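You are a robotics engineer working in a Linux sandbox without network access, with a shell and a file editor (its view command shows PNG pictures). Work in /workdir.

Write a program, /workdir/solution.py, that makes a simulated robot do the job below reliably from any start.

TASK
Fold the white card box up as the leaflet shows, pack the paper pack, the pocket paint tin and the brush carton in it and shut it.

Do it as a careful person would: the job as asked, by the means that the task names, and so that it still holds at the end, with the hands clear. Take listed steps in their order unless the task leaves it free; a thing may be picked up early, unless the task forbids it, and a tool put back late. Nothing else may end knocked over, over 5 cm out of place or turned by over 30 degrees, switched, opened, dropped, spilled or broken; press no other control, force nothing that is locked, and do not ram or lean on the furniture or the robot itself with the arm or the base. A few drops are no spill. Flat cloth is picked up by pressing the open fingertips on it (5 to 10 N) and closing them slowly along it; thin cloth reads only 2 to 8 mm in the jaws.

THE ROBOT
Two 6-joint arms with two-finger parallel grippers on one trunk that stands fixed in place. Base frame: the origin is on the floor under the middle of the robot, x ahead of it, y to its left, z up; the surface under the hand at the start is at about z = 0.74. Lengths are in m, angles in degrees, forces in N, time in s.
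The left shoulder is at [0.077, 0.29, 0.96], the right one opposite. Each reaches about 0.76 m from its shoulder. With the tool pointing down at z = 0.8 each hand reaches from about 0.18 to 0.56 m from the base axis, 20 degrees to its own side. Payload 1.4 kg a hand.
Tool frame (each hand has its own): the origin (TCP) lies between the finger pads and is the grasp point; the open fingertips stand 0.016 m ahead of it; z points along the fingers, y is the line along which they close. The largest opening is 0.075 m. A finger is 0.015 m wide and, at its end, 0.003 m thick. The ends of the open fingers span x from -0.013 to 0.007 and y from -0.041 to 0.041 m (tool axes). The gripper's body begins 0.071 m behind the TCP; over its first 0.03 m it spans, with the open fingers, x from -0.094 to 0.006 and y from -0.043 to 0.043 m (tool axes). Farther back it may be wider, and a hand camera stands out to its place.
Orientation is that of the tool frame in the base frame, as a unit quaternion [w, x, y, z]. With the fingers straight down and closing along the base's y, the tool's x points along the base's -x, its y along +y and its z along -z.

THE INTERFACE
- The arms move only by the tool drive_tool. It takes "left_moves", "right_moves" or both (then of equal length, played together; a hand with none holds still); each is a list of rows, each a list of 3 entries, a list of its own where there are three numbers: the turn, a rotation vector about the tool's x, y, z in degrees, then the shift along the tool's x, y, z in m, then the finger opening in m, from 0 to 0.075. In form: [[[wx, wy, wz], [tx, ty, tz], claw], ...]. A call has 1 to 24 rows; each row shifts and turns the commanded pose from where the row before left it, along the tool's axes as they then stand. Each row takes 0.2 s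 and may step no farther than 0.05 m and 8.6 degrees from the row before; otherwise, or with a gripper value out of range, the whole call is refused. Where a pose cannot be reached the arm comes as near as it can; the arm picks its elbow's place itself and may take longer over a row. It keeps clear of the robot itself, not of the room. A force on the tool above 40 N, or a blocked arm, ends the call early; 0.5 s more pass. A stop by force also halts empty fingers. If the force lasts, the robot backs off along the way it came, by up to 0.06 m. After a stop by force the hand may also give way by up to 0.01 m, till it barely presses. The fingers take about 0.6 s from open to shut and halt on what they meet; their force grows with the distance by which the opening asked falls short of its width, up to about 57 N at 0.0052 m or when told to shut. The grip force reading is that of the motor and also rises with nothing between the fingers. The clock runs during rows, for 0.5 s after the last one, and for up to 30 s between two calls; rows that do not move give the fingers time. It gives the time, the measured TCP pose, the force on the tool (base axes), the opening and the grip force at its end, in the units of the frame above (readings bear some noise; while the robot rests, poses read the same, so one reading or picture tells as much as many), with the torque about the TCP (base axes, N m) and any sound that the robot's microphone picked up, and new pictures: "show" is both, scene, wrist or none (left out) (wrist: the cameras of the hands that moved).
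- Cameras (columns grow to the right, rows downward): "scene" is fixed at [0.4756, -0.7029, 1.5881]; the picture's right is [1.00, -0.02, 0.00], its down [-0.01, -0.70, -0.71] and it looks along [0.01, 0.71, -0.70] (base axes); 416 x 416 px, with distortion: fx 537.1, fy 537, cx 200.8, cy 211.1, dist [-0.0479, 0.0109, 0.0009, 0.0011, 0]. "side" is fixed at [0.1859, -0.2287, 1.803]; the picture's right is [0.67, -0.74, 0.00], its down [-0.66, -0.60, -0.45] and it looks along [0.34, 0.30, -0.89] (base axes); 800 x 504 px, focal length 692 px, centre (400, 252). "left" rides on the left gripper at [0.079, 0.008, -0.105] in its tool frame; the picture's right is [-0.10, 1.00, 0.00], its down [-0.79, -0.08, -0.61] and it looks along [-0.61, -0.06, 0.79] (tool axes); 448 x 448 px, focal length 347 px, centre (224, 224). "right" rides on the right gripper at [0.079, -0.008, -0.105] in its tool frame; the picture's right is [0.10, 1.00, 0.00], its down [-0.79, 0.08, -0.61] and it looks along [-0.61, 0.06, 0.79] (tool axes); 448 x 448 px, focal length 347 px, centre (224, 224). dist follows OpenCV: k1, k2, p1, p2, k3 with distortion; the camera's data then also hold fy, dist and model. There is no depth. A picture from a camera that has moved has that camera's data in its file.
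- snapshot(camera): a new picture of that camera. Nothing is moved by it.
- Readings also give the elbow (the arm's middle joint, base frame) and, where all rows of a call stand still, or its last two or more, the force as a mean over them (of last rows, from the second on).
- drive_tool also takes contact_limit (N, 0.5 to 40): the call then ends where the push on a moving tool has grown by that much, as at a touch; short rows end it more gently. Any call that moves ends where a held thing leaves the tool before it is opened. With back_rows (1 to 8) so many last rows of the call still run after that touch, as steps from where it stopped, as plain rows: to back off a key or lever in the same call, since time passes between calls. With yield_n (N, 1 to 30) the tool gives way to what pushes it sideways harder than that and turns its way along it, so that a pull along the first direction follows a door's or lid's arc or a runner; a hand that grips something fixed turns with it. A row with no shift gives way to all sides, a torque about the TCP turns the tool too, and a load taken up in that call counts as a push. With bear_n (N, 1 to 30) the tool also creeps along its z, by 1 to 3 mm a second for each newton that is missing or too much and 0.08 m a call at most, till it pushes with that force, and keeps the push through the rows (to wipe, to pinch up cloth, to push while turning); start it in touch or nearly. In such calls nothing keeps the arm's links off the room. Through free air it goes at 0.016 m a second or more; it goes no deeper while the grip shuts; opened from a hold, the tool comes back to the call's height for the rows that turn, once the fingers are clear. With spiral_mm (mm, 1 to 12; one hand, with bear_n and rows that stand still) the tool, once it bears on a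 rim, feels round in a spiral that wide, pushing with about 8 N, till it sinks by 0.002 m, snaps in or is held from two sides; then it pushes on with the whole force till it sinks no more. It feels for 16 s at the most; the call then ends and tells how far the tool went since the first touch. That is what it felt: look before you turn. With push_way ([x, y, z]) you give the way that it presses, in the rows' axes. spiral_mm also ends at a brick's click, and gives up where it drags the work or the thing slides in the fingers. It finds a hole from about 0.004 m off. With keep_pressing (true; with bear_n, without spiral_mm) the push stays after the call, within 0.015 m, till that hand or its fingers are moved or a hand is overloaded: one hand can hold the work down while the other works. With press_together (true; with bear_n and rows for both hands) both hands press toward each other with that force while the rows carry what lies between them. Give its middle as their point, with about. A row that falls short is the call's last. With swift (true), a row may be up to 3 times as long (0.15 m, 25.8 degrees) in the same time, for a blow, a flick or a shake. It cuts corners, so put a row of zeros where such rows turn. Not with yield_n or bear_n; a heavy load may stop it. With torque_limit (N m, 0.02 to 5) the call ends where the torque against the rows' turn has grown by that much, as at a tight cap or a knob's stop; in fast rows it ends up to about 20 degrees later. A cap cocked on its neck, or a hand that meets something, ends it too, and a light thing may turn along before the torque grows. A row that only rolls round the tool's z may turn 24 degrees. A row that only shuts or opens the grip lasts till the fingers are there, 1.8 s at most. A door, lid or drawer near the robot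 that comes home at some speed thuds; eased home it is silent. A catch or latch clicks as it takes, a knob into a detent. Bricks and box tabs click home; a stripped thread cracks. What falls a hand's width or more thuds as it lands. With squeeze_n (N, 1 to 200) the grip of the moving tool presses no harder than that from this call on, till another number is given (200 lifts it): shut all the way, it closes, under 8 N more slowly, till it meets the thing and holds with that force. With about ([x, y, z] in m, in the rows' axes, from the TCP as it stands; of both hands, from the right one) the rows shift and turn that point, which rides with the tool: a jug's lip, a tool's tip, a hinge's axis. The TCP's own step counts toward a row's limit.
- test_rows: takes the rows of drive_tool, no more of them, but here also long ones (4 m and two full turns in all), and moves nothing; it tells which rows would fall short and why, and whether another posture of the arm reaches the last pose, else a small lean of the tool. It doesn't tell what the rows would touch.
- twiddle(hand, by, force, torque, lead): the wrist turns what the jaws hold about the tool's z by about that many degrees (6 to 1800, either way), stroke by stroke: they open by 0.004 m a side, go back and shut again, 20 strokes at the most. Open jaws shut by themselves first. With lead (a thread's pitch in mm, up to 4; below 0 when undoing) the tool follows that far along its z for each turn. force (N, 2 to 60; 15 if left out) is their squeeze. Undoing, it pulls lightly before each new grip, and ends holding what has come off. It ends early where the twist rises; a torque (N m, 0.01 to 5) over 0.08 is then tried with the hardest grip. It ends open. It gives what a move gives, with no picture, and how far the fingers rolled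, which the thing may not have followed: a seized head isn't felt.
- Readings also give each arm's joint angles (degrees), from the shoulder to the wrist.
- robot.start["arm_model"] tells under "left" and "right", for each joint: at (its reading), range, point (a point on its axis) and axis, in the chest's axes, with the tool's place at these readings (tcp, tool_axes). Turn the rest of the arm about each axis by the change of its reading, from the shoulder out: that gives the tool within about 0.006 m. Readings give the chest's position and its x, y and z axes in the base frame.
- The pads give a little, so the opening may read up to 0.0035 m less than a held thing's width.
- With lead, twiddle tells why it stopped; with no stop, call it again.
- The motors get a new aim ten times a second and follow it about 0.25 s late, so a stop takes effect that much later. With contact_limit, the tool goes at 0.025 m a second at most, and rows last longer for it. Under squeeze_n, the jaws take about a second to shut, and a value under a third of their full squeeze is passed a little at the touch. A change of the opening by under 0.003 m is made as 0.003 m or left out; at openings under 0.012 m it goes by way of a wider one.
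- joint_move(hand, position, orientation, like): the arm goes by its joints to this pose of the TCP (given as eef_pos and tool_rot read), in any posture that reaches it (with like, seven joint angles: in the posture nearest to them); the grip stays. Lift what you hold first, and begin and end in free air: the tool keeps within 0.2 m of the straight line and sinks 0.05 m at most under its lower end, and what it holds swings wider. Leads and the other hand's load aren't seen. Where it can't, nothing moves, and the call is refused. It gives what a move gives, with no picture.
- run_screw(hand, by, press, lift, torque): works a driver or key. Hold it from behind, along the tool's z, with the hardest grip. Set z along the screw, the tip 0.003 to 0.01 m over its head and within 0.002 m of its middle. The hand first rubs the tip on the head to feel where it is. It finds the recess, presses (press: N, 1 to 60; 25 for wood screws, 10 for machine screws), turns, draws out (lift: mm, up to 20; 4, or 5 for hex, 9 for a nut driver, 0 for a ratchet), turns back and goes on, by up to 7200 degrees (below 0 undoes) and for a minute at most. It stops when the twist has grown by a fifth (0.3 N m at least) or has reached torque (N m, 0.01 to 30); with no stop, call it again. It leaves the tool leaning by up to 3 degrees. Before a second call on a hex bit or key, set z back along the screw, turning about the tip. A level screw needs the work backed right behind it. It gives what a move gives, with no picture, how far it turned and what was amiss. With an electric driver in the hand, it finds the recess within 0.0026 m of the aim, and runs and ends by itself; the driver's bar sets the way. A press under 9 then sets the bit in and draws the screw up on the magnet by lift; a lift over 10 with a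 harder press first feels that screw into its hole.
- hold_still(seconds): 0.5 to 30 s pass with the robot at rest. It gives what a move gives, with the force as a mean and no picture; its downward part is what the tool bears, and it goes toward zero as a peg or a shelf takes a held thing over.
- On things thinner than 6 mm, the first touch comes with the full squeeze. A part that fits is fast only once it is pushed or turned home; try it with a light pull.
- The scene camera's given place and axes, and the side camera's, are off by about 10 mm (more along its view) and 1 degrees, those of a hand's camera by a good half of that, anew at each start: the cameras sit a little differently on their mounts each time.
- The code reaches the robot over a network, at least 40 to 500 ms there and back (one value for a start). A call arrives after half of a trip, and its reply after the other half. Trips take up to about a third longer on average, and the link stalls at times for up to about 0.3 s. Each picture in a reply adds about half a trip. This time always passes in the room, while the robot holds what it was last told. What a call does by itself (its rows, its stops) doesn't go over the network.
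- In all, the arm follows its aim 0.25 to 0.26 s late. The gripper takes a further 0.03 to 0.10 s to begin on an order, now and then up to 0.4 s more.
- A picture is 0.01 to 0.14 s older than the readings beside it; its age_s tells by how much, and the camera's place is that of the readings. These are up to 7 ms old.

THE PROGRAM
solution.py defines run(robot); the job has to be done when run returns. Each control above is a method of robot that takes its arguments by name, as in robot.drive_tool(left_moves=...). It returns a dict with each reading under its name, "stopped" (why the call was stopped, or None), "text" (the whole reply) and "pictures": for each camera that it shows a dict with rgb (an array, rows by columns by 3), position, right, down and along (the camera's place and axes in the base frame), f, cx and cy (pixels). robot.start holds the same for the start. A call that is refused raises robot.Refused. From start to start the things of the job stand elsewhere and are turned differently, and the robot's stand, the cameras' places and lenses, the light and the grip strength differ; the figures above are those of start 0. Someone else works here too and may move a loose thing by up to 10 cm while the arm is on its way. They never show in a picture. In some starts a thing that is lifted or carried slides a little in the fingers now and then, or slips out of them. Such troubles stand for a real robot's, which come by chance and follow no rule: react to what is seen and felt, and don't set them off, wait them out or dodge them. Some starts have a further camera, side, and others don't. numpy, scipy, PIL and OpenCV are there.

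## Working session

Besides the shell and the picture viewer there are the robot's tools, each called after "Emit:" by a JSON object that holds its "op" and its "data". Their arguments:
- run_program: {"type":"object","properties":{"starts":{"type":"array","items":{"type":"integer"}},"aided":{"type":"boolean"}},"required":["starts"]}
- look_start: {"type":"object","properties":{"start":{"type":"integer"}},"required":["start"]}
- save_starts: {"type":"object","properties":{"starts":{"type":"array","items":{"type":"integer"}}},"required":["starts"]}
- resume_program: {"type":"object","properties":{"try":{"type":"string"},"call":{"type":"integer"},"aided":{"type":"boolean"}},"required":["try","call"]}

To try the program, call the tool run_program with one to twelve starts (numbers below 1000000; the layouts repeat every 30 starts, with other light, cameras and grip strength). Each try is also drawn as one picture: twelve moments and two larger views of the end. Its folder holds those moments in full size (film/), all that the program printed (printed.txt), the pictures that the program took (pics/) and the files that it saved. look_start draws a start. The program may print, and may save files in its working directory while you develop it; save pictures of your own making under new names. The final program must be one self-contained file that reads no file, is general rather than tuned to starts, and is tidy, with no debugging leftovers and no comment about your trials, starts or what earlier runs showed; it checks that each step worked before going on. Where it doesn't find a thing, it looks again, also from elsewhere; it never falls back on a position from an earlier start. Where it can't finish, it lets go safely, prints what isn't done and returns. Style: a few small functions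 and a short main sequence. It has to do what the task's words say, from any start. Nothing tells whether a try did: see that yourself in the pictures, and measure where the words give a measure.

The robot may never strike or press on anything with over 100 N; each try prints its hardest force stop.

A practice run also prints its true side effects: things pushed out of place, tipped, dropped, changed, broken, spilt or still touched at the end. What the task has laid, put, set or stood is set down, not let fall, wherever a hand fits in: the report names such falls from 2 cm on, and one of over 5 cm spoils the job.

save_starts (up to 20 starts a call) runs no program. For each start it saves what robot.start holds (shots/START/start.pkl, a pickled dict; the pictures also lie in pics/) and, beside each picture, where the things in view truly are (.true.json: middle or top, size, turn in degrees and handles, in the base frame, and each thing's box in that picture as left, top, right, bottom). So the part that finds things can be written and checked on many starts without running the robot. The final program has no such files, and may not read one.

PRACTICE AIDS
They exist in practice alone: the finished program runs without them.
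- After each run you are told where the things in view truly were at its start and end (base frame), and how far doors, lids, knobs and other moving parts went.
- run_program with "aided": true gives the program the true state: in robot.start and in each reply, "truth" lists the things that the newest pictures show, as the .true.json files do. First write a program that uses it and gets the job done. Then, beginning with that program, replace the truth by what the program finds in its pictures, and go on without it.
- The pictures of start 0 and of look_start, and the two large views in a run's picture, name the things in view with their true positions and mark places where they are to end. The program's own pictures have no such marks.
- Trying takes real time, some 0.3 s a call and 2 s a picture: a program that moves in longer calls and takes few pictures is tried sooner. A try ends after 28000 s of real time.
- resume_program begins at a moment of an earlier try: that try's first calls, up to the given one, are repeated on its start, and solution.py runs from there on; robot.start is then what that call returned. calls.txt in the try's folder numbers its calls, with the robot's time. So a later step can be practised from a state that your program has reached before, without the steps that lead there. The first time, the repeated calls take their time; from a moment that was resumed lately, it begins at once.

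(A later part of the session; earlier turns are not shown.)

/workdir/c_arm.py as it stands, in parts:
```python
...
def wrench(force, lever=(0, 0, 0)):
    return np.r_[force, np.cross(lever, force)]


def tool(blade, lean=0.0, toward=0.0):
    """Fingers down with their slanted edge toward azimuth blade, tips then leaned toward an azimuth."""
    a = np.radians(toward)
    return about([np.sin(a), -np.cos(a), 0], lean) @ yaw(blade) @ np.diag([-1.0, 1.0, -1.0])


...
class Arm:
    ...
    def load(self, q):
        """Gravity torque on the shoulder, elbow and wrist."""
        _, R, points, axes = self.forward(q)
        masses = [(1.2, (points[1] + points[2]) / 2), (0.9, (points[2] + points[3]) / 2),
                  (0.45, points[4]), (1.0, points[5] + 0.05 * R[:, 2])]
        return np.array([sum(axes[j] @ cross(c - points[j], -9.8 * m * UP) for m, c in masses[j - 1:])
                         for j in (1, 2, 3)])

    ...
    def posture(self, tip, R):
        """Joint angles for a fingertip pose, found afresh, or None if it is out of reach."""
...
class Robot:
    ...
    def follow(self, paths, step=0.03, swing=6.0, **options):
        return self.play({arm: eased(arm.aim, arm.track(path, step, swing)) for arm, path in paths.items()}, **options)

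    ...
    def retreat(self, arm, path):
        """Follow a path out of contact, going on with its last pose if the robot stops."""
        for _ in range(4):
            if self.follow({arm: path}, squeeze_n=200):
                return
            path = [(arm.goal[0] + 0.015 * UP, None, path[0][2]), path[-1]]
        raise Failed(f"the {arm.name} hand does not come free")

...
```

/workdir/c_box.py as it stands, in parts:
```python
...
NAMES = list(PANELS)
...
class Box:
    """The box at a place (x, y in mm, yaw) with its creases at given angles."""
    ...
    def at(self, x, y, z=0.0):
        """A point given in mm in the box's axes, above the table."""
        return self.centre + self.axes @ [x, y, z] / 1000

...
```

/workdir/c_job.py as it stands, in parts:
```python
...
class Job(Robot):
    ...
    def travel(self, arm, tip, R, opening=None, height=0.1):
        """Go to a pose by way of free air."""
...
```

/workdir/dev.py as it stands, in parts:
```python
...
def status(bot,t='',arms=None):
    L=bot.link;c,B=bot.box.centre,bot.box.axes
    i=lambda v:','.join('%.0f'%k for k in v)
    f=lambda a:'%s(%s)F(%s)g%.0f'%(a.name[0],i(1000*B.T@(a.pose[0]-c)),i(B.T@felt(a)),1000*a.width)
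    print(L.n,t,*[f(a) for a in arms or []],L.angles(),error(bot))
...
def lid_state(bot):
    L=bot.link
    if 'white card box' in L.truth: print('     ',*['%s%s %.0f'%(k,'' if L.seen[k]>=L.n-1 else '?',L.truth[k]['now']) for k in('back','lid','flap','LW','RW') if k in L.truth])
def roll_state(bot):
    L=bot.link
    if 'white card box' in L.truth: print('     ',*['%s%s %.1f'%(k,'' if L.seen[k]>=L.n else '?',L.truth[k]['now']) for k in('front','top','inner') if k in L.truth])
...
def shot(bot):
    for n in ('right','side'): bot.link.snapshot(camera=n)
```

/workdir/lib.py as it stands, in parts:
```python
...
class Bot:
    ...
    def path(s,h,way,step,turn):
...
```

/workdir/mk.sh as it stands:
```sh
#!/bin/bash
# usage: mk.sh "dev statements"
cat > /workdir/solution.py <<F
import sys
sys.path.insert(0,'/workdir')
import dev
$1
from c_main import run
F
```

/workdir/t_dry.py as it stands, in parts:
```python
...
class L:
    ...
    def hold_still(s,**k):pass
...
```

```bash
cd /workdir && cat c_roll.py && cat dev.py && cat t_home.py && cat solution.py
```

```text
from c_fold import *

# ---------------------------------------------------------------- the rolled front wall


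def front_pose(box, x, y, z, lean, opening, *push):
    """The jaws across the front wall, with the outer fingertip at (y, z) and a push (y, z)."""
    R = about(box.axes[:, 0], lean) @ box.axes @ tool(0, 26, 0)
    return box.at(x, *([y, z] + opening / 2 * sideways(lean))), R, opening / 1000, wrench(box.axes @ [0, *push])


def raising(box):
    """The outer finger gets under the front wall and swings it up."""
    start, keys = max(box["front"], 0), []
    for angle in np.linspace(start, 83, 10):
        along, normal = sideways(180 - angle), sideways(90 - angle)
        y, z = [-70.5, -5.6] + np.interp(angle, [15, 42, 83], [56, 49, 44]) * along - 1.4 * normal
        bending = min((angle - start) / 3.8, np.interp(angle, [35, 60, 70, 83], [4, 5.5, 5.5, 4.3]))
        force = bending * normal - 2 * along * (angle < 50)
        keys.append([np.interp(angle, [35, 83], [-8, -35]), min(y, -81), z, 46, 75, *force])
    x, y, z = keys[0][:3]
    return [front_pose(box, *key) for key in [[x, y - 26, z + 12, 46, 75, 0, 0], [x, y - 22, z - 2, 46, 75, 0, 0]] + keys]


def rolling(box):
    """The outer fingertip keeps the front wall upright, and the inner one takes the inner wall over and down."""
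    keys = [[-82, 40, 46, 60, 3, 0], [-82, 41, 40, 43, 2, -3], [-83, 38, 30, 42, 0, -6], [-86, 33, 20, 41, -2, -9],
            [-85, 28, 12, 35, -2, -9], [-83, 23, 6, 27, -1, -7], [-81, 19, 3, 17, 1, -4]]
    return [front_pose(box, -35, *key) for key in keys]


def lift_front(bot):
    """Draw the front wall up by the inner wall, so that it stays clear of the table."""
    arm = bot.right

    def pose(front, opening, above=0, lift=0):
        y, z = [-76.5, 1.4] + 55 * sideways(180 - front) + [0, 27 + above]
        return front_pose(bot.box, -8, y - opening / 2, z, 0, opening, 0, lift)

    bot.travel(arm, *front_pose(bot.box, -8, -178, 85, 0, 75, 0, 0)[:3], 0.085)
    bot.survey(arm)
    bot.follow({arm: [front_pose(bot.box, -8, -178, z, 0, 75, 0, 0) for z in (85, 28)]}, step=0.015)
    bot.follow({arm: [pose(0, 30)] * 2 + [pose(0, 0)] * 3})
    dev.status(bot, 'pinched', [arm])
    if arm.width < 0.001:
        raise Failed("the inner wall was missed")
    bot.follow({arm: [pose(15, 0, 0, 3), pose(30, 0, 0, 5), pose(45, 0, 0, 6)] + [()] * 5}, step=0.008)
    dev.status(bot, 'lifted', [arm])
    bot.follow({arm: [pose(32, 0), pose(22, 0)] + [pose(22, 40)] * 3}, step=0.008)
    bot.world.expect("front", 21, 4)
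    dev.status(bot, 'lowered', [arm])


def roll_front(bot):
    """Swing the front wall up over the ears and take the inner wall down inside, ending with the jaws on both."""
    left, right = bot.arms
    axes, bot.clicks = bot.box.axes, 0
    bot.pin(left, bot.box.at(20, 25, 2.8), axes @ tool(0, 25, -70), axes @ [0, -2, -22], axes @ [0.004, -0.012, 0])
    if bot.box["front"] < 17:
        lift_front(bot)
    else:
        bot.travel(right, *raising(bot.box)[0][:3], 0.125)
    path = raising(bot.box)
    bot.guide(right, path[:2], (2, 4))
    dev.status(bot, 'behind', [right])
    bot.world.expect("front", 40, 15)
    bot.follow({right: path[2:]}, step=0.007, swing=2)
    dev.status(bot, 'raised', [right, left])
    path = rolling(bot.box)
    if bot.guide(right, path[:1], (5, 6), 0.005, 5) > 0.009:
        raise Failed("the front wall does not come up")
    bot.guide(right, path[1:], (3, 10))
    bot.follow({right: [front_pose(bot.box, -35, -74, 18, 2, 0, 0, -3)] * 3}, step=0.01)
    dev.status(bot, 'clamped', [right, left])
    if not 0.005 < right.width < 0.02 or right.pose[0][2] > TABLE + 0.045:
        raise Failed("the inner wall did not roll in")
    bot.world.expect("top", 40, 8)
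    bot.world.expect("inner", 75, 12)


def seat_front(bot):
    """Press the rolled wall down with the fingers' slanted edge, while the other hand keeps its tabs over their slots."""
    (left, right), box = bot.arms, bot.box
    R = box.axes @ tool(90, 42, -95)
    bot.follow({left: [(None, None, None, FREE), (box.at(20, 25, 20),), (box.at(35, 35, 95),), (box.at(56, 0, 105), R)]}, step=0.02)
    for beyond in (12, 17, 7):
        y = box.local(right.pose[0])[1] - beyond
        bot.move(left, box.at(56, y, 85), step=0.02)
        bot.move(right, None, None, 0.013, FREE)
        bot.follow({left: [(box.at(56, y, 70),), (box.at(56, y, 53), R, None, wrench(-8 * UP))]}, step=0.006)
        bot.move(left, push=wrench(-28 * UP), swing=2)
        dev.status(bot, 'pressed', bot.arms)
        for opening in (0.0, 0.013, 0.0, 0.018):
            if bot.clicks < 2:
                bot.follow({right: [(None, None, opening)] * 4})
                dev.status(bot, 'wiggle gf%.0f' % right.grip, [left, right]); dev.roll_state(bot)
        bot.retreat(left, [(None, None, None, FREE), (box.at(56, y, 85),)])
        if bot.clicks >= 2:
            break
    else:
        raise Failed("the front wall's tabs did not click home")
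    for name in ("left side", "right side", "left front ear", "right front ear", "front", "top", "inner"):
        bot.world.expect(name, {"top": 84, "inner": 95}.get(name, 89.5), 1)
    bot.stand_clear()
"""Development hooks; every line that mentions dev is stripped from the final program."""
import pickle, os, sys, time, numpy as np, cv2
np.set_printoptions(precision=3,suppress=True,linewidth=200)
SHORT={'left side':'L','right side':'R','left back ear':'LB','right back ear':'RB','left front ear':'LF','right front ear':'RF','back wall':'back','front wall':'front','wall top':'top','inner wall':'inner','lid':'lid','lid flap':'flap','left lid wing':'LW','right lid wing':'RW','pocket paint tin':'paint tin'}
KEY={'left side':'L','right side':'R','left back ear':'LB','right back ear':'RB','left front ear':'LF','right front ear':'RF','left wing':'LW','right wing':'RW'}
RESUME=None;ONCE=False;UNTIL=None;NOSIDE=False;note='';T0=time.time()
START=int(os.getcwd().split('start')[-1]) if 'start' in os.getcwd() else -1
class Link:
    def __init__(s,robot,n=0):
        s.r=robot;s.start=robot.start;s.Refused=robot.Refused;s.n=n;s.truth={};s.seen={};s.note(robot.start)
        if NOSIDE: s.start['pictures'].pop('side',None)
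        if START>=0: sys.stdout=open('log.txt','w',buffering=1)
    def note(s,r):
        for t in r.get('truth') or []:
            k=t['name'].replace('white card box ','');k=SHORT.get(k,k);s.truth[k]=t;s.seen[k]=s.n
    def __getattr__(s,name):
        def call(**kw):
            s.n+=1;r=getattr(s.r,name)(**kw);s.note(r)
            if r['stopped']: print('  STOP',s.n,r['stopped'][:110])
            for l in r['text'].split('\n'):
                if any(w in l for w in('short','sound','heard','click','thud','out of reach')): print('  !',s.n,l[:200])
            return r
        return call
    def angles(s):
        old=s.__dict__.setdefault('old',{});new={k:t['now'] for k,t in s.truth.items() if 'now' in t and abs(t['now']-old.get(k,0))>2.5};old.update(new)
        return ' '.join('%s=%.0f'%x for x in new.items())
def say(*a): print('  ',*a)
def draw(w,p):
    px,n,free,_,_=w.linearise(p,w.state);im=p.rgb[...,::-1].copy()
    for u,k,f in zip(px,n,free):
        cv2.line(im,tuple(np.rint(u*16).astype(int)),tuple(np.rint((u+2*k)*16).astype(int)),(0,0,255) if f else (255,0,0),1,cv2.LINE_AA,4)
    return im
def save(bot):
    w=bot.world
    pickle.dump(([a.__dict__ for a in bot.arms],{k:v for k,v in bot.__dict__.items() if k not in('link','left','right','arms','reply','world','items')},[i.__dict__ for i in bot.items],bot.link.truth,w.state,w.cover),open(f'state_{bot.link.n}.pkl','wb'));print('saved at',bot.link.n)
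def restore(bot,run,n):
    A,extra,I,truth,x,P=pickle.load(open(f'/workdir/runs/{run}/state_{n}.pkl','rb'))
    for a,d in zip(bot.arms,A): a.__dict__.update({'adrift':True,**d})
    for a,d in zip(bot.items,I): a.centre,a.yaw=d['centre'],d['yaw']
    NOSIDE and extra.pop('fixed');bot.__dict__.update(extra);bot.world.cover=P;bot.world.publish(x)
    bot.link.n=n;bot.link.seen={**{k:0 for k in truth},**{k:n for k in bot.link.truth}};bot.link.truth={**truth,**bot.link.truth};bot.link.angles()
def resume(bot,steps):
    names=[s[0] for s in steps]
    if UNTIL: steps=steps[:[UNTIL in n for n in names].index(True)+1]+[('stop',lambda bot:None)]
    if RESUME:
        restore(bot,*RESUME);steps=steps[names.index(bot.stage):]
    return steps
def stage(bot,name):
    bot.stage=name;print('==',name,'t=%.0f real=%.0f'%(bot.reply.get('time',0),time.time()-T0),end=' ');save(bot)
def felt(a):
    G=a.give(a.q)[:,:3];e=getattr(a,'sent',a.q)-a.q;W=1/np.array([0.35,1.25,0.8,0.55,0.7,0.6])
    return np.linalg.lstsq(G*W[:,None],e*W,rcond=None)[0]
def error(bot):
    c=bot.box.centre;x=bot.link.truth.get('white card box')
    return '' if not x else '| %.0f %.0f %.0f t%s'%(1000*(x['centre'][0]-c[0]),1000*(x['centre'][1]-c[1]),(x['yaw']-bot.box.yaw+180)%360-180,x['tilt'])
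def status(bot,t='',arms=None):
    L=bot.link;c,B=bot.box.centre,bot.box.axes
    i=lambda v:','.join('%.0f'%k for k in v)
    f=lambda a:'%s(%s)F(%s)g%.0f'%(a.name[0],i(1000*B.T@(a.pose[0]-c)),i(B.T@felt(a)),1000*a.width)
    print(L.n,t,*[f(a) for a in arms or []],L.angles(),error(bot))
def true_angle(bot,n): return bot.link.truth.get(KEY.get(n,n),{}).get('now',np.nan)
def leaned(bot,a,c):
    z=a.pose[1][:,2];return np.degrees(np.arctan2(z@c.out,-z[2]))
def prised(bot,arm,crease):
    print('  prise',note,'lean %.0f g%.0f/%.0f gf%.0f'%(leaned(bot,arm,crease),1000*arm.width,1000*arm.opening,arm.grip),[true_angle(bot,n) for n in crease.creases],'guess %.0f'%bot.box[crease.name])
def check(bot,pictures,names,shares):
    from c_box import NAMES
    w=bot.world
    print(bot.link.n,'see',*['%s %.0f/%.0f'%(KEY.get(n,n),bot.box[n],true_angle(bot,n)) for n in names],'at %.0f %.0f %.0f'%tuple(w.state[w.PLACE]),np.round(shares,1) if min(shares)<0.6 else '',error(bot))
    for p in pictures: cv2.imwrite('see_%03d_%s.jpg'%(bot.link.n,p.name),draw(w,p))
    pickle.dump((pictures,w.state,w.cover,names,[true_angle(bot,n) for n in NAMES]),open('see_%03d.pkl'%bot.link.n,'wb'))
def item(bot,it,found):
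    t=bot.link.truth.get(it.name)
    print(bot.link.n,it.name,'found' if found else 'NOT FOUND','%.0f %.0f %.0f score %.2f'%(*1000*it.centre[:2],it.yaw,it.score),'' if not t else '| %.0f %.0f %.0f z%.0f t%s'%(*1000*(t['centre']-it.centre)[:2],(t['yaw']-it.yaw+90)%180-90,1000*t['centre'][2]-740,t['tilt']))
def lid_state(bot):
    L=bot.link
    if 'white card box' in L.truth: print('     ',*['%s%s %.0f'%(k,'' if L.seen[k]>=L.n-1 else '?',L.truth[k]['now']) for k in('back','lid','flap','LW','RW') if k in L.truth])
def roll_state(bot):
    L=bot.link
    if 'white card box' in L.truth: print('     ',*['%s%s %.1f'%(k,'' if L.seen[k]>=L.n else '?',L.truth[k]['now']) for k in('front','top','inner') if k in L.truth])
JOINTS=[]
def joints(bot):
    with open('joints.pkl','ab') as f: pickle.dump((bot.link.n,[(a.aim,getattr(a,'sent',a.aim),a.q,a.heading,a.push,a.width,a.grip,bot.reply[a.name+'_ft_force']) for a in bot.arms]),f)
SPOIL=[]
def spoil(n):
    if n in SPOIL: SPOIL.remove(n);print('SPOILT',n);return True
def shot(bot):
    for n in ('right','side'): bot.link.snapshot(camera=n)
import c_main
from c_lid import *
def press_home(bot):
    bot.park(bot.left)
    for x,y,lean in ((5,-55,45),):
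        def pose(z, down=0): return front_pose(bot.box, x, y, z, lean, 0, 0, -down)
        bot.travel(bot.right, *clamp_pose(bot.box, -73, 80, 0, 75)[:3], 0.08)
        bot.survey(bot.right)
        bot.follow({bot.right: [pose(75)]}, step=0.02)
        bot.follow({bot.right: [pose(54)]}, step=0.006, swing=2)
        for f in (6,10,14,18,22):
            bot.follow({bot.right: [pose(45, f)] + [()] * 3}, step=0.006, swing=2)
            if f==14: dev.shot(bot)
            dev.status(bot, 'home', [bot.right]); dev.roll_state(bot)
        bot.link.hold_still(seconds=5); dev.roll_state(bot)
        dev.shot(bot)
        bot.retreat(bot.right, [pose(45), pose(56), pose(90)]); dev.roll_state(bot)
        bot.link.hold_still(seconds=30); dev.roll_state(bot)
c_main.shut=press_home
import sys
sys.path.insert(0,'/workdir')
import dev
dev.RESUME=('119_start225',574)
from c_main import run
```

```bash
cd /workdir && cat c_arm.py && cat c_box.py
```

```text
import contextlib
import itertools
import re

import cv2
import numpy as np
from scipy.ndimage import map_coordinates
from scipy.spatial.transform import Rotation

import dev
TABLE = 0.74
OPEN = 0.075
TIP = np.array([0.002, 0.0, 0.016])      # middle of the fingertips in the tool frame
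UP = np.array([0.0, 0.0, 1.0])
FREE = np.zeros(6)                       # force and torque of a hand that pushes on nothing


class Failed(Exception):
    """A step could not be completed."""


# ---------------------------------------------------------------- geometry

def unit(v):
    v = np.asarray(v, float)
    return v / np.linalg.norm(v)


def turn(rotvec):
    return cv2.Rodrigues(np.asarray(rotvec, float))[0]


def rotvec(R):
    return Rotation.from_matrix(R).as_rotvec()


def about(axis, degrees):
    return turn(unit(axis) * np.radians(degrees))


def yaw(degrees):
    return about(UP, degrees)


def sideways(degrees):
    return np.array([np.cos(np.radians(degrees)), np.sin(np.radians(degrees))])


def squared(R):
    u, _, vt = np.linalg.svd(np.asarray(R, float))
    return u @ vt


def wrap(degrees):
    return (degrees + 180.0) % 360.0 - 180.0


def cross(a, b):
    return a[..., [1, 2, 0]] * b[..., [2, 0, 1]] - a[..., [2, 0, 1]] * b[..., [1, 2, 0]]


def wrench(force, lever=(0, 0, 0)):
    return np.r_[force, np.cross(lever, force)]


def tool(blade, lean=0.0, toward=0.0):
    """Fingers down with their slanted edge toward azimuth blade, tips then leaned toward an azimuth."""
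    a = np.radians(toward)
    return about([np.sin(a), -np.cos(a), 0], lean) @ yaw(blade) @ np.diag([-1.0, 1.0, -1.0])


# ---------------------------------------------------------------- arms

class Arm:
    """Kinematics of one arm, with the errors of its joint readings and its friction."""

    JOINTS = [0, 1, 3, 4, 5, 6]
    LAG = np.array([0.33, 0.45, 0.8, 0.55, 0.65, 0.58])       # deg by which a moving joint trails
    DRAG = 0.085                                              # more of that at the shoulder, per N m
    STIFFNESS = np.array([80, 80, 80, 10, 10, 10.0])          # N m per rad
    # joint zeros and their drift with posture (deg), sag (deg per N m), camera turn (deg) and shift (mm)
    SPREAD = np.array([1.2, 1.5, 1.5, 2.0, 2.0, 1.5, 0.12, 0.12, 0.15, 0.25, 0.25, 0.25,
                       0.12, 0.2, 0.5, 0.6, 0.6, 0.6, 4.5, 4.5, 4.5])

    def __init__(self, start, name):
        model, chest = start["arm_model"][name], np.array(start["chest position"])
        self.name = name
        self.zero = np.array(model["at"])[self.JOINTS]
        self.low, self.high = np.array(model["range"])[self.JOINTS].T
        self.low[2] = 22.0                   # a stretched elbow moves in jerks
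        self.points = np.array(model["point"])[self.JOINTS] + chest
        self.axes = np.array([unit(model["axis"][j]) for j in self.JOINTS])
        self.home = squared(np.array(model["tool_axes"]).T)
        self.home_tip = np.array(model["tcp"]) + chest + self.home @ TIP
        self.error = np.zeros(len(self.SPREAD))
        self.q = self.zero.copy()
        self.read(start)
        self.command, self.adrift = self.forward(self.q)[:2], False
        self.aim = self.q.copy()
        self.heading = np.zeros(6)
        self.opening = min(self.width, OPEN)
        self.push = FREE

    def forward(self, q):
        R, t, points, axes = np.eye(3), np.zeros(3), [], []
        for point, axis, angle in zip(self.points, self.axes, np.radians(q - self.zero)):
            points.append(R @ point + t)
            axes.append(R @ axis)
            step = turn(axis * angle)
            t, R = R @ (point - step @ point) + t, R @ step
        return R @ self.home_tip + t, R @ self.home, np.array(points), np.array(axes)

    def inverse(self, tip, R, q, lever=0.2):
        """Joint angles for a fingertip pose, and by how much they miss it; a turn counts as at this lever."""
        for _ in range(50):
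            p, S, points, axes = self.forward(q)
            miss = np.r_[tip - p, lever * rotvec(R @ S.T)]
            if np.abs(miss).max() < 2e-5:
                break
            J = np.r_[cross(axes, p - points).T, lever * axes.T]
            for _ in range(3):
                step = np.degrees(np.linalg.solve(J.T @ J + 2e-5 * np.eye(6), J.T @ miss))
                stuck = ((q <= self.low) & (step < 0)) | ((q >= self.high) & (step > 0))
                if not stuck.any():
                    break
                J = J * ~stuck
            moved = np.clip(q + step * min(1.0, 25 / (np.abs(step).max() + 1e-9)), self.low, self.high)
            if np.abs(moved - q).max() < 1e-3:
                break
            q = moved
        return q, np.linalg.norm(miss)

    def load(self, q):
        """Gravity torque on the shoulder, elbow and wrist."""
        _, R, points, axes = self.forward(q)
        masses = [(1.2, (points[1] + points[2]) / 2), (0.9, (points[2] + points[3]) / 2),
                  (0.45, points[4]), (1.0, points[5] + 0.05 * R[:, 2])]
        return np.array([sum(axes[j] @ cross(c - points[j], -9.8 * m * UP) for m, c in masses[j - 1:])
                         for j in (1, 2, 3)])

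    def bend(self, load, error=None):
        """True minus read joint angles."""
        error = self.error if error is None else error
        return error[:6] + error[6:12] + np.r_[0, error[12:15] * load, 0, 0]

    def true_pose(self, q):
        return self.forward(q + self.bend(self.load(q)))[:2]

    def limbs(self):
        """Balls (x, y, z, radius) that cover the arm."""
        tip, R, points, _ = self.forward(self.q + self.bend(self.load(self.q)))
        hand = [tip + R @ p for p in ([0, 0, -0.13], [0.08, 0, -0.12], [-0.065, 0, -0.1], [0, 0, -0.015])]
        rods = [(points[1], points[2], 0.05), (points[2], points[3], 0.05), (points[3], points[4], 0.055),
                (points[4], hand[0], 0.05), (hand[0], hand[1], 0.035), (hand[0], hand[2], 0.05),
                (hand[2], hand[3], 0.012 + self.width / 2)]
        return np.array([[*p, radius] for a, b, radius in rods for p in np.linspace(a, b, 6)])

    def solve(self, tip, R, near, lever=0.2):
        q, miss = self.inverse(tip, R, near + self.error[:6], lever)
        return q - self.bend(self.load(q)), miss

    def posture(self, tip, R):
        """Joint angles for a fingertip pose, found afresh, or None if it is out of reach."""
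        out = tip - 0.2 * R[:, 2] - self.points[0]
        seed = np.array([np.degrees(np.arctan2(out[1], out[0])) * self.axes[0, 2], 45, 90, 45, 90, 0.0])
        S = self.forward(seed)[1]
        seed[5] = np.clip(np.degrees(rotvec(S.T @ R) @ S.T @ self.forward(seed)[3][5]), -110, 110)
        q, miss = self.solve(tip, R, seed)
        return q if miss < 0.0005 and np.all((q > self.low + 2) & (q < self.high - 2)) else None

    def read(self, reply):
        angles = np.array(reply[self.name + "_joint angles"])[self.JOINTS]
        R = self.forward(angles)[1]
        self.q = self.inverse(np.array(reply[self.name + "_eef_pos"]) + R @ TIP, R, angles)[0]
        self.width = reply[self.name + "_grip_width"]
        self.grip = reply[self.name + "_grip_force"]

    @property
    def pose(self):
        return self.true_pose(self.q)

    @property
    def goal(self):
        return self.true_pose(self.aim)

    def track(self, waypoints, step, swing):
        """Joint angles, openings and pushes along straight lines through (tip, orientation, opening, push)."""
        (p, R), opening, push, q, out = self.goal, self.opening, self.push, self.aim, []
        for waypoint in waypoints:
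            p1, R1, opening, push1 = (old if new is None else new for old, new in
                                      zip((p, R, opening, push), (*waypoint, None, None, None, None)))
            twist = rotvec(R.T @ R1)
            degrees = np.degrees(np.linalg.norm(twist)) + np.linalg.norm(self.give(q) @ (push1 - push))
            count = max(1, int(np.ceil(max(np.linalg.norm(p1 - p) / step, degrees / swing) - 1e-3)))
            for share in np.arange(1, count + 1) / count:
                pose = p + (p1 - p) * share, R @ turn(twist * share)
                q, miss = self.solve(*pose, q)
                if miss > 0.001:
                    q, miss = self.solve(*pose, q, 0.02)
                    dev.say('at limit', self.name, np.round(q), round(miss, 4))
                    if miss > 0.008:
                        raise Failed(f"the {self.name} hand does not reach there")
                out.append((q, opening, push + (push1 - push) * share))
            p, R, push = p1, R1, np.array(push1, float)
        return out

    def give(self, q):
        """Degrees that each joint gives per unit of force and torque that the fingertips exert."""
        tip, _, points, axes = self.forward(q)
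        return np.degrees(np.c_[cross(axes, tip - points), axes] / self.STIFFNESS[:, None])

    def compliance(self):
        """Metres that the fingertips give per newton."""
        tip, _, points, axes = self.forward(self.q)
        levers = cross(axes, tip - points)
        return levers.T @ (levers / self.STIFFNESS[:, None])

    def row(self, q, opening, push):
        """The next row toward joint angles q; each joint is led by its friction lag and by what it gives."""
        self.heading = np.where(np.abs(q - self.aim) > 0.04, np.sign(q - self.aim), self.heading)
        lag = self.LAG + [0, self.DRAG * abs(self.load(q)[0]), 0, 0, 0, 0]
        self.sent = np.clip(q + lag * self.heading + self.give(q) @ push, self.low + 0.3, self.high - 0.3)
        p1, R1 = self.forward(self.sent)[:2]
        p, R = self.command
        twist, shift = np.degrees(rotvec(R.T @ R1)), R.T @ (p1 - R1 @ TIP - p + R @ TIP)
        twist *= min(1.0, 8.5 / (np.linalg.norm(twist) + 1e-9))
        shift *= min(1.0, 0.049 / (np.linalg.norm(shift) + 1e-9))
        R1 = R @ turn(np.radians(twist))
        self.command = (p - R @ TIP + R @ shift + R1 @ TIP, R1)
        self.aim, self.opening, self.push = q, float(np.clip(opening, 0.0, OPEN)), push
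        return [twist.tolist(), shift.tolist(), self.opening]


def eased(q0, track):
    """The track with its last rows slowed down, so that the arm does not overshoot."""
    q1 = track[-1][0]
    q0 = track[-2][0] if len(track) > 1 else q0
    size = np.abs(q1 - q0).max()
    shares = [0.6, 0.9] if size > 2.0 else [0.75] if size > 0.8 else []
    return track[:-1] + [(q0 + share * (q1 - q0), *track[-1][1:]) for share in shares] + track[-1:]


class Robot:
    """Both arms, moved by the true poses of their fingertips."""

    def __init__(self, link):
        self.link = link
        self.left, self.right = Arm(link.start, "left"), Arm(link.start, "right")
        self.arms = (self.left, self.right)
        self.reply, self.clicks = link.start, 0

    def take(self, reply):
        self.reply = reply
        self.clicks += "".join(re.findall(r"heard:.*", reply["text"])).count("click")
        for arm in self.arms:
            arm.read(reply)
        dev.joints(self)

    def play(self, tracks, holding=False, **options):
        """Send the tracks; False if the robot stopped or held an arm back. Card may slip out unless holding."""
        first, count = 0, max(map(len, tracks.values()))
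        while first < count:
            last = min(first + 24, count)
            rows = {arm.name + "_moves": [arm.row(*track[min(k, len(track) - 1)]) for k in range(first, last)]
                    for arm, track in tracks.items()}
            self.take(self.link.drive_tool(**rows, **options))
            stop, first = self.reply["stopped"] or "", last
            if not stop and "out of reach" not in self.reply["text"]:
                continue
            for arm in self.arms if stop else tracks:
                arm.adrift = True
                if stop:
                    arm.command, arm.heading = arm.forward(arm.q)[:2], np.zeros(6)
            pressing = {arm: [(arm.aim, arm.opening, arm.push)] * 3 for arm in self.arms
                        if arm not in tracks and arm.push.any()}
            if "left the tool" in stop and not holding:
                done = last - len(next(iter(rows.values()))) + int(re.search(r"row (\d+)", stop)[1])
                rest = {arm: [track[min(done, len(track)) - 1]] * 2 + track[done:] for arm, track in tracks.items()}
                return self.play({**rest, **pressing}, **options)
            for arm in tracks:
                arm.aim, arm.push = arm.q, FREE
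            if stop and pressing:
                self.play(pressing)
            return False
        return True

    def follow(self, paths, step=0.03, swing=6.0, **options):
        return self.play({arm: eased(arm.aim, arm.track(path, step, swing)) for arm, path in paths.items()}, **options)

    def move(self, arm, tip=None, R=None, opening=None, push=None, **options):
        return self.follow({arm: [(tip, R, opening, push)]}, **options)

    def guide(self, arm, path, spare=(3, 8), near=0.003, tries=3):
        """Follow a path, adding some force (across, upright) while the fingertips lag; gives their last miss."""
        extra, limit = np.zeros(3), np.array(spare)[[0, 0, 1]]
        for tip, R, opening, push in path:
            for _ in range(tries):
                if not self.move(arm, tip, R, opening, push + wrench(extra), step=0.008, swing=4):
                    return np.inf
                miss = tip - arm.pose[0]
                extra = np.clip(extra + 0.6 * np.linalg.solve(arm.compliance(), miss), -limit, limit)
                if np.linalg.norm(miss) < near:
                    break
            dev.status(self, 'miss %.0f %.0f' % (1000 * miss[1], 1000 * miss[2]), [arm])
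        return np.linalg.norm(miss)

    def retreat(self, arm, path):
        """Follow a path out of contact, going on with its last pose if the robot stops."""
        for _ in range(4):
            if self.follow({arm: path}, squeeze_n=200):
                return
            path = [(arm.goal[0] + 0.015 * UP, None, path[0][2]), path[-1]]
        raise Failed(f"the {arm.name} hand does not come free")

    def anchor(self, arm):
        """Give the arm an absolute aim again if a stop has left its command uncertain."""
        if not arm.adrift:
            return
        tip, R = arm.forward(arm.aim)[:2]
        with contextlib.suppress(self.link.Refused):
            self.take(self.link.joint_move(hand=arm.name, position=(tip - R @ TIP).tolist(),
                                           orientation=np.roll(Rotation.from_matrix(R).as_quat(), 1).tolist(),
                                           like=np.insert(arm.aim, 2, 0).tolist()))
            arm.command, arm.adrift = (tip, R), bool(self.reply["stopped"])

    def swing(self, arm, q, opening=None):
        """Go straight through the joint angles, in free air."""
        self.anchor(arm)
        path = np.linspace(arm.aim, q, 12)
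        poses = [arm.forward(step)[:2] for step in path]
        count = 1 + int(11 * max(max(np.linalg.norm(b[0] - a[0]) / 0.04, np.linalg.norm(rotvec(a[1].T @ b[1])) / 0.125)
                                 for a, b in zip(poses, poses[1:])))
        opening = arm.opening if opening is None else opening
        steps = np.linspace(arm.aim, q, count + 1)[1:]
        return self.play({arm: eased(arm.aim, [(step, opening, FREE) for step in steps])})
from c_arm import *

# ---------------------------------------------------------------- the box

CARD = 0.0028


def mirrored(corners):
    return [(-x, y) for x, y in corners[::-1]]


def whole(half):
    return half + mirrored(half)


def pair(name, parent, pivot, axis, corners):
    """A panel on the right of the blank and its twin on the left."""
    twin = parent.replace("right", "left")
    return {"right " + name: (parent, pivot, axis, corners),
            "left " + name: (twin, (-pivot[0], pivot[1]), (axis[0], -axis[1]), mirrored(corners))}


# Panels of the flat blank in mm, x across and y toward the lid: parent, point and axis of the crease, corners.
PANELS = {
    "base": (None, (0, 0), (1, 0), whole([(86.5, -76.5), (86.5, 76.5)])),
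    **pair("side", "base", (86.5, 0), (0, -1), [(86.5, -73.2), (136.2, -73.2), (136.2, 73.2), (86.5, 73.2)]),
    **pair("front ear", "right side", (112, -73.2), (-1, 0),
           [(89.5, -132.1), (124.1, -132.1), (134.3, -112), (134.3, -73.2), (89.5, -73.2)]),
    **pair("back ear", "right side", (112, 73.2), (1, 0),
           [(89.3, 73.2), (134.2, 73.2), (134.2, 111.4), (124.1, 131.4), (89.3, 131.4)]),
    "front": ("base", (0, -76.5), (-1, 0), whole([(87.5, -126.6), (87.3, -76.5)])),
    "top": ("front", (0, -126.6), (-1, 0), whole([(83.4, -133.5), (83.4, -126.6)])),
    "inner": ("top", (0, -133.5), (-1, 0),
              whole([(31, -180.2), (32, -183.2), (62, -183.2), (63, -180.2), (80.6, -180.2), (83.3, -133.5)])),
    "back": ("base", (0, 76.5), (1, 0), whole([(86.2, 76.5), (86.2, 126.5)])),
    "lid": ("back", (0, 126.5), (1, 0), whole([(82.1, 126.5), (82.1, 269.6)])),
    **pair("wing", "lid", (82.1, 198), (0, -1), [(82.1, 132.7), (90.5, 136.2), (99.2, 141.8), (108.7, 153.2),
                                                  (116.6, 166.6), (123, 180.1), (122.7, 246.9), (82.1, 263.1)]),
    "flap": ("lid", (0, 269.6), (1, 0), whole([(76.3, 269.6), (64.3, 311)])),
}
SLOT = [(29, -71.2), (29, -66.9), (65, -66.9), (65, -71.2)]
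NAMES = list(PANELS)


class Blank:
    """The shape of the blank: a map of its panels and points along their edges."""

    SCALE, MARGIN = 2000, 0.33

    def __init__(self):
        size = int(2 * self.MARGIN * self.SCALE)
        self.map = np.full((size, size), -1, np.int16)
        outlines = [(k, PANELS[name][3]) for k, name in enumerate(NAMES)] + [(0, SLOT), (0, mirrored(SLOT))]
        for n, (k, corners) in enumerate(outlines):
            cv2.fillPoly(self.map, [self.cell(np.array(corners) / 1000)], k if n < len(NAMES) else -1)
        points, normals, owners = [], [], []
        for k, corners in outlines:
            for a, b in zip(np.array(corners), np.roll(corners, -1, axis=0)):
                length = np.linalg.norm(b - a)
                count = int(length / 4.2)
                for along in 1.5 + (np.arange(count) + 0.5) / max(count, 1) * (length - 3):
                    points.append([*(a + (b - a) * along / length) / 1000, 0])
                    normals.append([(b - a)[1] / length, (a - b)[0] / length, 0])
                    owners.append(k)
        self.points, self.normals, self.owners = np.array(points), np.array(normals), np.array(owners)
        beyond = self.panel_at(self.points + 0.0012 * self.normals)
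        self.crease = np.where(beyond < 0, -1, np.maximum(beyond, self.owners))
        self.carries = np.eye(len(NAMES), dtype=bool)
        for k, name in enumerate(NAMES[1:], 1):
            self.carries[:, k] |= self.carries[:, NAMES.index(PANELS[name][0])]

    def cell(self, points):
        return np.clip(np.rint((points[..., :2] + self.MARGIN) * self.SCALE), 0, len(self.map) - 1).astype(np.int32)

    def panel_at(self, points):
        cells = self.cell(points)
        return self.map[cells[..., 1], cells[..., 0]]


BLANK = Blank()


class Box:
    """The box at a place (x, y in mm, yaw) with its creases at given angles."""

    def __init__(self, place, angles):
        self.centre, self.axes = np.array([place[0] / 1000, place[1] / 1000, TABLE]), yaw(place[2])
        self.yaw, self.angles = place[2], np.array(angles, float)
        turns, shifts = [self.axes], [self.centre + CARD / 2 * UP]
        pivots, hinges = [self.centre], [UP]
        for name, angle in zip(NAMES[1:], self.angles[1:]):
            parent, pivot, axis, _ = PANELS[name]
            R, t = turns[NAMES.index(parent)], shifts[NAMES.index(parent)]
            pivots.append(R @ [pivot[0] / 1000, pivot[1] / 1000, 0] + t)
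            hinges.append(R @ [*axis, 0])
            turns.append(R @ about([*axis, 0], angle))
            shifts.append(pivots[-1] - turns[-1] @ [pivot[0] / 1000, pivot[1] / 1000, 0])
        self.turns, self.shifts, self.pivots, self.hinges = map(np.array, (turns, shifts, pivots, hinges))

    def __getitem__(self, name):
        return self.angles[NAMES.index(name)]

    def at(self, x, y, z=0.0):
        """A point given in mm in the box's axes, above the table."""
        return self.centre + self.axes @ [x, y, z] / 1000

    def local(self, point):
        return 1000 * self.axes.T @ (point - self.centre)

    def surface(self):
        """Points all over the panels."""
        grid = np.stack(np.meshgrid(np.arange(-0.135, 0.14, 0.006), np.arange(-0.183, 0.315, 0.006), [0.0]), axis=-1)
        points = np.r_[grid[BLANK.panel_at(grid) >= 0], BLANK.points]
        owners = np.r_[BLANK.panel_at(points[:-len(BLANK.points)]), BLANK.owners]
        return np.einsum("nij,nj->ni", self.turns[owners], points) + self.shifts[owners]

    def first_hit(self, origin, rays, before=np.inf):
        """The panel that each ray meets first, or -1."""
        local = np.einsum("kji,nj->kni", self.turns, rays)
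        start = np.einsum("kji,kj->ki", self.turns, origin - self.shifts)[:, None]
        reach = -start[..., 2] / np.where(np.abs(local[..., 2]) < 1e-9, 1e-9, local[..., 2])
        met = BLANK.panel_at(start + reach[..., None] * local) == np.arange(len(NAMES))[:, None]
        reach = np.where(met & (reach > 0) & (reach < before), reach, np.inf)
        return np.where(np.isfinite(reach.min(0)), reach.argmin(0), -1)

    def edges(self, camera, unsure=()):
        """Edge points that a camera sees: place, direction, panel, and whether the picture darkens beyond them."""
        use = (BLANK.crease < 0) | (self.angles[BLANK.crease] > 30)
        use &= ~BLANK.carries[[NAMES.index(name) for name in unsure]].any(0)[BLANK.owners]
        face = np.repeat([[1], [-1]], use.sum(), axis=0)
        use = np.tile(np.nonzero(use)[0], 2)
        owners, eye = BLANK.owners[use], camera.position
        R = self.turns[owners]
        rays = np.einsum("nij,nj->ni", R, BLANK.points[use]) + self.shifts[owners] - eye
        outward, normal = np.einsum("nij,nj->ni", R, BLANK.normals[use]), face * R[:, :, 2]
        points, along, depth = eye + rays + normal * CARD / 2, cross(normal, outward), np.linalg.norm(rays, axis=1)
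        aside = cross(rays, along)
        aside *= 0.0015 / np.linalg.norm(aside, axis=1, keepdims=True)
        cut = (BLANK.crease[use] < 0) & (-np.sum(outward * rays, axis=1) * CARD * camera.focal[0] > 3 * depth ** 2)
        seen = camera.sees(points)
        cut, plain = seen & cut, seen & ~cut & (np.sum(normal * rays, axis=1) < -0.08 * depth)
        cut[cut] = (self.first_hit(eye, rays[cut], 0.98) < 0) & (self.first_hit(eye, (rays - 2 * aside)[cut]) >= 0)
        plain[plain] = self.first_hit(eye, (rays - 0.002 * outward)[plain]) == owners[plain]
        seen, lit = cut | plain, cut | ((normal[:, 2] > 0.9) & (points[:, 2] > TABLE + 0.03))
        return points[seen], along[seen], owners[seen], lit[seen] | (self.first_hit(eye, (rays + aside)[seen]) < 0)
```

```bash
cd /workdir && cat c_job.py | sed -n 1,200p; ls shots | head -3
```

```text
from c_see import *

# ---------------------------------------------------------------- moving about and looking

PARK = {"left": (0.20, 0.47, 0.97), "right": (0.20, -0.47, 0.97)}
LOOKOUTS = {"left": [((0.42, 0.17), 10), ((0.46, 0.06), 20)],
            "right": [((0.42, -0.14), 15), ((0.31, -0.2), 0), ((0.58, -0.14), 35), ((0.48, -0.32), 20)]}


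def azimuth(vector):
    return np.degrees(np.arctan2(vector[1], vector[0]))


class Job(Robot):
    """The robot together with what it knows of the box and the things to pack."""

    def __init__(self, link):
        super().__init__(link)
        self.world = World(self)
        self.fixed = ["side", "scene"] if "side" in link.start["pictures"] else ["scene"]
        self.place, self.gap, self.calibrated = None, None, []
        self.items = [Item("paper pack", (88, 55, 16), (8, 42, 0.33), (-22, 35, 0)),
                      Item("paint tin", (95, 45, 18), (150, 205, 0.2), (-22, -27, 0)),
                      Item("brush carton", (110, 24, 17), (245, 325, 0.15), (52, 4, -90))]

    @property
    def box(self):
        return self.world.box

    def picture(self, name):
        picture = Picture(name, self.link.snapshot(camera=name)["pictures"][name], self)
        picture.calibrate(self.world.state[World.PARTS[name]])
        return picture

    def rise(self, arm, height):
        tip, R = arm.goal
        if tip[2] < TABLE + height - 0.003:
            self.move(arm, np.r_[tip[:2], TABLE + height], R)

    def travel(self, arm, tip, R, opening=None, height=0.1):
        """Go to a pose by way of free air."""
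        self.rise(arm, height)
        above = np.r_[tip[:2], max(tip[2], TABLE + height)]
        q = arm.posture(above, R)
        if q is None or not self.swing(arm, q, opening):
            raise Failed(f"the {arm.name} hand cannot get there")
        if tip[2] < above[2] - 0.001:
            self.move(arm, tip, R)

    def park(self, arm, height=0.08):
        tip = np.array(PARK[arm.name])
        if np.linalg.norm(arm.goal[0] - tip) > 0.04:
            self.travel(arm, tip, tool(azimuth(tip - arm.points[0])), OPEN, height)

    def stand_clear(self):
        """Let go of everything and take both hands away."""
        for arm in self.arms:
            for move in (lambda: self.follow({arm: [(None, None, min(arm.width + 0.012, OPEN), FREE)] * 4}, squeeze_n=200),
                         lambda: self.rise(arm, 0.04), lambda: self.rise(arm, 0.1), lambda: self.park(arm, 0)):
                with contextlib.suppress(Failed, self.link.Refused):
                    move()

    def overview(self):
        """Pictures from the fixed cameras, for which the parked left arm turns out of their way."""
        self.stand_clear()
        arm, parked = self.left, self.left.aim
        if np.linalg.norm(arm.goal[0] - PARK["left"]) < 0.04:
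            self.swing(arm, np.r_[100 * arm.axes[0, 2], parked[1:]])
        pictures = [self.picture(name) for name in self.fixed]
        self.swing(arm, parked)
        return pictures

    def lookouts(self, names):
        """Pictures from the hands' cameras, each from another place high over the table."""
        for name in names:
            arm, other = self.arms if name == "left" else self.arms[::-1]
            for point, lean in LOOKOUTS[name]:
                ahead = azimuth(point - arm.points[0][:2])
                self.park(other)
                self.travel(arm, np.r_[point, TABLE + 0.17], tool(ahead, lean, ahead), OPEN, 0.08)
                yield self.picture(name)

    def calibrate(self, arm, target):
        """Learn the arm's errors from several views of the blank."""
        if arm.name in self.calibrated:
            return
        ahead, reach = azimuth(target - arm.points[0]), np.clip(np.linalg.norm((target - arm.points[0])[:2]), 0.36, 0.54)
        pictures = []
        for farther, height, roll, lean, aside in ((-0.06, 0.17, 0, 5, 0), (0.0, 0.13, 70, 15, 30),
                                                   (0.02, 0.1, -70, 15, -30), (-0.1, 0.1, 0, 20, 0)):
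            tip = arm.points[0] * [1, 1, 0] + yaw(ahead) @ [reach + farther, 0, TABLE + height]
            self.travel(arm, tip, tool(ahead + roll, max(lean, 220 * (reach + farther - 0.41)), ahead + aside), OPEN)
            pictures.append(self.picture(arm.name))
            if not self.world.observe(pictures[-1]):
                self.world.relocate([self.picture(name) for name in self.fixed], ())
                self.world.observe(pictures[-1])
            dev.check(self, pictures[-1:], (), [1])
        self.world.observe_fingertips(pictures)
        self.calibrated.append(arm.name)

    def survey(self, arm, names=()):
        """Find the box again after it was handled, and the angle that some creases have kept."""
        world = self.world
        names = sorted({*names, *world.doubtful()}, key=NAMES.index)
        pictures = [self.picture(name) for name in (arm.name, self.fixed[0])] if arm else self.overview()
        shares = world.relocate(pictures, names)
        if names:
            for k, name in enumerate(names):
                world.scan(pictures, name, names[k + 1:])
            shares = np.maximum(shares, [world.observe(picture) for picture in pictures])
        dev.check(self, pictures, names, shares)
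        if not any(shares):
            raise Failed("the box is not to be seen")

    def pin(self, arm, point, R, push, way):
        """Hold the card down with the shut fingertips, which come in from the side."""
        self.travel(arm, point + 0.05 * UP - way, R, 0.0)
        self.move(arm, point + 0.012 * UP, step=0.02)
        self.follow({arm: [(point - 0.003 * UP, R), (point, R, None, wrench(push))]}, step=0.008)
        miss = arm.pose[0] - point
        if miss[2] > 0.008 or np.linalg.norm(miss) > 0.025:
            raise Failed(f"the {arm.name} hand cannot hold the box down")

    def unpin(self, arm, way):
        tip = arm.goal[0]
        self.retreat(arm, [(None, None, None, FREE), (tip + 0.015 * UP,), (tip + 0.07 * UP - way,)])
0
1
10
```

```bash
cd /workdir && cat > /tmp/reach.py <<'E'
import sys,pickle
sys.path.insert(0,'/workdir')
from c_lid import *
st=pickle.load(open('shots/0/start.pkl','rb'))
arms=[Arm(st,n) for n in('left','right')]
print(arms[0].low,arms[0].high)
box=Box([415,140,-1],np.zeros(len(NAMES)))
for a in arms:
  for x in (-40,0,40):
    for blade in (-90,-75,-60,-45):
        out=[]
        for lean in (25,30,35,40):
            q=a.posture(box.at(x,-58,52),box.axes@tool(blade,lean,blade+180))
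            out.append(None if q is None else np.round(q[3:]).astype(int))
        print(a.name,x,blade,*out)
E
python3 /tmp/reach.py; grep -n "finger\|FINGER" c_see.py | head -20
```

```text
[-148.  -88.   22.  -88.    2. -118.] [173. 118. 175.  88. 178. 118.]
left -40 -90 [ 74 107 -41] [ 81 110 -39] None None
left -40 -75 [ 84 103 -29] None None None
left -40 -60 None None None None
left -40 -45 None None None None
left 0 -90 [ 81 108 -44] None None None
left 0 -75 None None None None
left 0 -60 None None None None
left 0 -45 None None None None
left 40 -90 None None None None
left 40 -75 None None None None
left 40 -60 None None None None
left 40 -45 None None None None
right -40 -90 None None None None
right -40 -75 None [ 28  62 116] [ 24  58 115] [ 19  53 115]
right -40 -60 [48 65 99] [46 60 97] [44 55 96] [42 50 95]
right -40 -45 [64 65 82] [66 60 80] [67 56 78] [69 51 76]
right 0 -90 None None None None
right 0 -75 [ 41  67 113] [ 36  62 112] [ 32  57 112] [ 28  52 112]
right 0 -60 [57 65 96] [55 60 94] [54 55 93] [53 50 92]
right 0 -45 None None None None
right 40 -90 None None None None
right 40 -75 [ 50  66 110] [ 45  61 109] [ 41  56 109] [ 37  52 109]
right 40 -60 [73 65 93] [71 60 91] [71 55 90] [71 50 89]
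right 40 -45 None None None None
5:APEX = np.array([[0.004, -0.0392, 0.0], [0.004, 0.0392, 0.0]])    # corners of the open fingers, from TIP
30:        """Pixels that the hand's own gripper covers: a wedge below each fingertip, and the lowest rows."""
128:def fingertips(pictures):
129:    """Pixels of the two open fingertips, from pictures with changing backgrounds."""
280:    def observe_fingertips(self, pictures):
281:        """Tie a hand's camera to its fingertips."""
282:        picture, seen = pictures[0], fingertips(pictures)
367:        """How far the held item's middle is from the fingertips along the jaws; 0 if its ends are not seen."""
```

```bash
cd /workdir && cat > t_home.py <<'E'
import c_main
from c_lid import *
def press_home(bot):
    for x,y,lean in ((-4,-58,36),):
        def pose(z, down=0): return bot.box.at(x, y, z), bot.box.axes @ tool(-70, lean, 110), 0.0, wrench(-down * UP)
        bot.travel(bot.right, *pose(80)[:3], 0.1)
        dev.roll_state(bot)
        bot.follow({bot.right: [pose(60), pose(52,6)]}, step=0.006, swing=2)
        for f in (14,20,24,27,30):
            ok=bot.follow({bot.right: [pose(52, f)] + [()] * 3}, step=0.006, swing=2)
            if f==20: dev.shot(bot)
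            dev.status(bot, 'home', [bot.right]); dev.roll_state(bot)
            if not ok: break
        bot.retreat(bot.right, [pose(52), pose(60), pose(90)]); dev.shot(bot); dev.roll_state(bot); dev.lid_state(bot)
        bot.link.hold_still(seconds=10); dev.shot(bot); dev.roll_state(bot); dev.lid_state(bot)
c_main.press_home=press_home
E
./mk.sh "dev.RESUME=('119_start225',574);import t_home"; tail -5 runs/128_start225/log.txt; grep -n "==" runs/128_start225/log.txt
```

```text
   scores 119.0 [118. 128. 163. 162. 234.]
624 see back 88/88 lid 94/95 at 402 155 1  | -4 -1 1 t0
      back 88 lid 95 flap 85 LW 88 RW 89
      front 89.6 top 77.3 inner 101.7
The box is folded, packed and shut.
1:== shut the box t=1251 real=0 saved at 574
27:== press the front edge home t=1367 real=166 saved at 615
```

Emit:
{"op": "resume_program", "data": {"try": "119_start225", "call": 574, "aided": true}}

```text
start 225: the program ran to its end; ended at 1409 s after 57 calls; force stops 0; side effects: none; picture: runs/129_start225/film.png
truly, at the start (base frame, m): white card box middle [0.421, 0.217, 0.741], turned 12.0 degrees; paper pack middle [0.533, -0.022, 0.748], turned 112.0 degrees; white card box inside top [0.421, 0.218, 0.743], turned 12.0 degrees; pocket paint tin middle [0.349, -0.106, 0.749], turned 116.0 degrees; brush carton middle [0.568, -0.179, 0.748], turned -114.0 degrees; white card box left side middle [0.312, 0.193, 0.741], turned to 0.0 degrees (shut 90.0, open 0.0); white card box left back ear middle [0.291, 0.292, 0.741], turned to 0.0 degrees (shut 90.0, open 0.0); white card box back wall middle [0.4, 0.316, 0.741], turned to -0.0 degrees (shut 90.0, open 0.0); white card box left front ear middle [0.334, 0.093, 0.741], turned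 to -0.0 degrees (shut 90.0, open 0.0); white card box left lid wing middle [0.28, 0.392, 0.741], turned to 0.0 degrees (shut 90.0, open 0.0); white card box front wall middle [0.443, 0.117, 0.741], turned to -0.0 degrees (shut 90.0, open 0.0); white card box inner wall middle [0.455, 0.062, 0.741], turned to -0.0 degrees (shut 90.0, open 0.0); white card box lid middle [0.379, 0.41, 0.741], turned to -0.0 degrees (shut 90.0, open 0.0); white card box wall top middle [0.449, 0.089, 0.741], turned to -0.0 degrees (shut 90.0, open 0.0); white card box right side middle [0.53, 0.24, 0.741], turned to 0.0 degrees (shut 90.0, open 0.0); white card box right back ear middle [0.509, 0.339, 0.741], turned to 0.0 degrees (shut 90.0, open 0.0)
truly, at the end (base frame, m): white card box middle [0.398, 0.156, 0.741], turned 2.0 degrees; white card box inside top [0.398, 0.158, 0.743], turned 2.0 degrees; pocket paint tin middle [0.376, 0.132, 0.752], turned 2.0 degrees; brush carton middle [0.445, 0.161, 0.751], turned 92.0 degrees; white card box wall top middle [0.4, 0.083, 0.791], turned to 93.8 degrees (shut 90.0, open 0.0); white card box inner wall middle [0.4, 0.086, 0.766], turned to 86.6 degrees (shut 90.0, open 0.0); white card box front wall middle [0.4, 0.08, 0.767], turned to 89.5 degrees (shut 90.0, open 0.0); white card box lid flap middle [0.399, 0.091, 0.765], turned to 83.3 degrees (shut 90.0, open 0.0); white card box lid middle [0.397, 0.163, 0.788], turned to 94.9 degrees (shut 90.0, open 0.0); white card box right front ear middle [0.457, 0.085, 0.767], turned to 89.6 degrees (shut 90.0, open 0.0); white card box left lid wing middle [0.315, 0.159, 0.769], turned to 88.5 degrees (shut 90.0, open 0.0); white card box left side middle [0.311, 0.154, 0.767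], turned to 89.7 degrees (shut 90.0, open 0.0); white card box right lid wing middle [0.48, 0.164, 0.769], turned to 88.9 degrees (shut 90.0, open 0.0); white card box right side middle [0.484, 0.159, 0.767], turned to 89.7 degrees (shut 90.0, open 0.0); white card box back wall middle [0.395, 0.234, 0.767], turned to 87.6 degrees (shut 90.0, open 0.0); white card box left back ear middle [0.337, 0.228, 0.767], turned to 89.4 degrees (shut 90.0, open 0.0)
truly, parts that move: white card box left side turns from 90 (shut) to 0 (open) degrees: 0 at the start, 0 to 89.7 on the way, 89.7 at the end; white card box left back ear turns from 90 (shut) to 0 (open) degrees: 0 at the start, 0 to 93.7 on the way, 89.4 at the end; white card box back wall turns from 90 (shut) to 0 (open) degrees: -0 at the start, -1.2 to 90.6 on the way, 87.6 at the end; white card box left front ear turns from 90 (shut) to 0 (open) degrees: -0 at the start, -0 to 89.9 on the way, 89.6 at the end; white card box left lid wing turns from 90 (shut) to 0 (open) degrees: 0 at the start, 0 to 88.5 on the way, 88.5 at the end; white card box front wall turns from 90 (shut) to 0 (open) degrees: -0 at the start, -0 to 90.5 on the way, 89.5 at the end; white card box inner wall turns from 90 (shut) to 0 (open) degrees: -0 at the start, -0 to 101.3 on the way, 86.6 at the end; white card box lid turns from 90 (shut) to 0 (open) degrees: -0 at the start, -1.4 to 95 on the way, 94.9 at the end
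```

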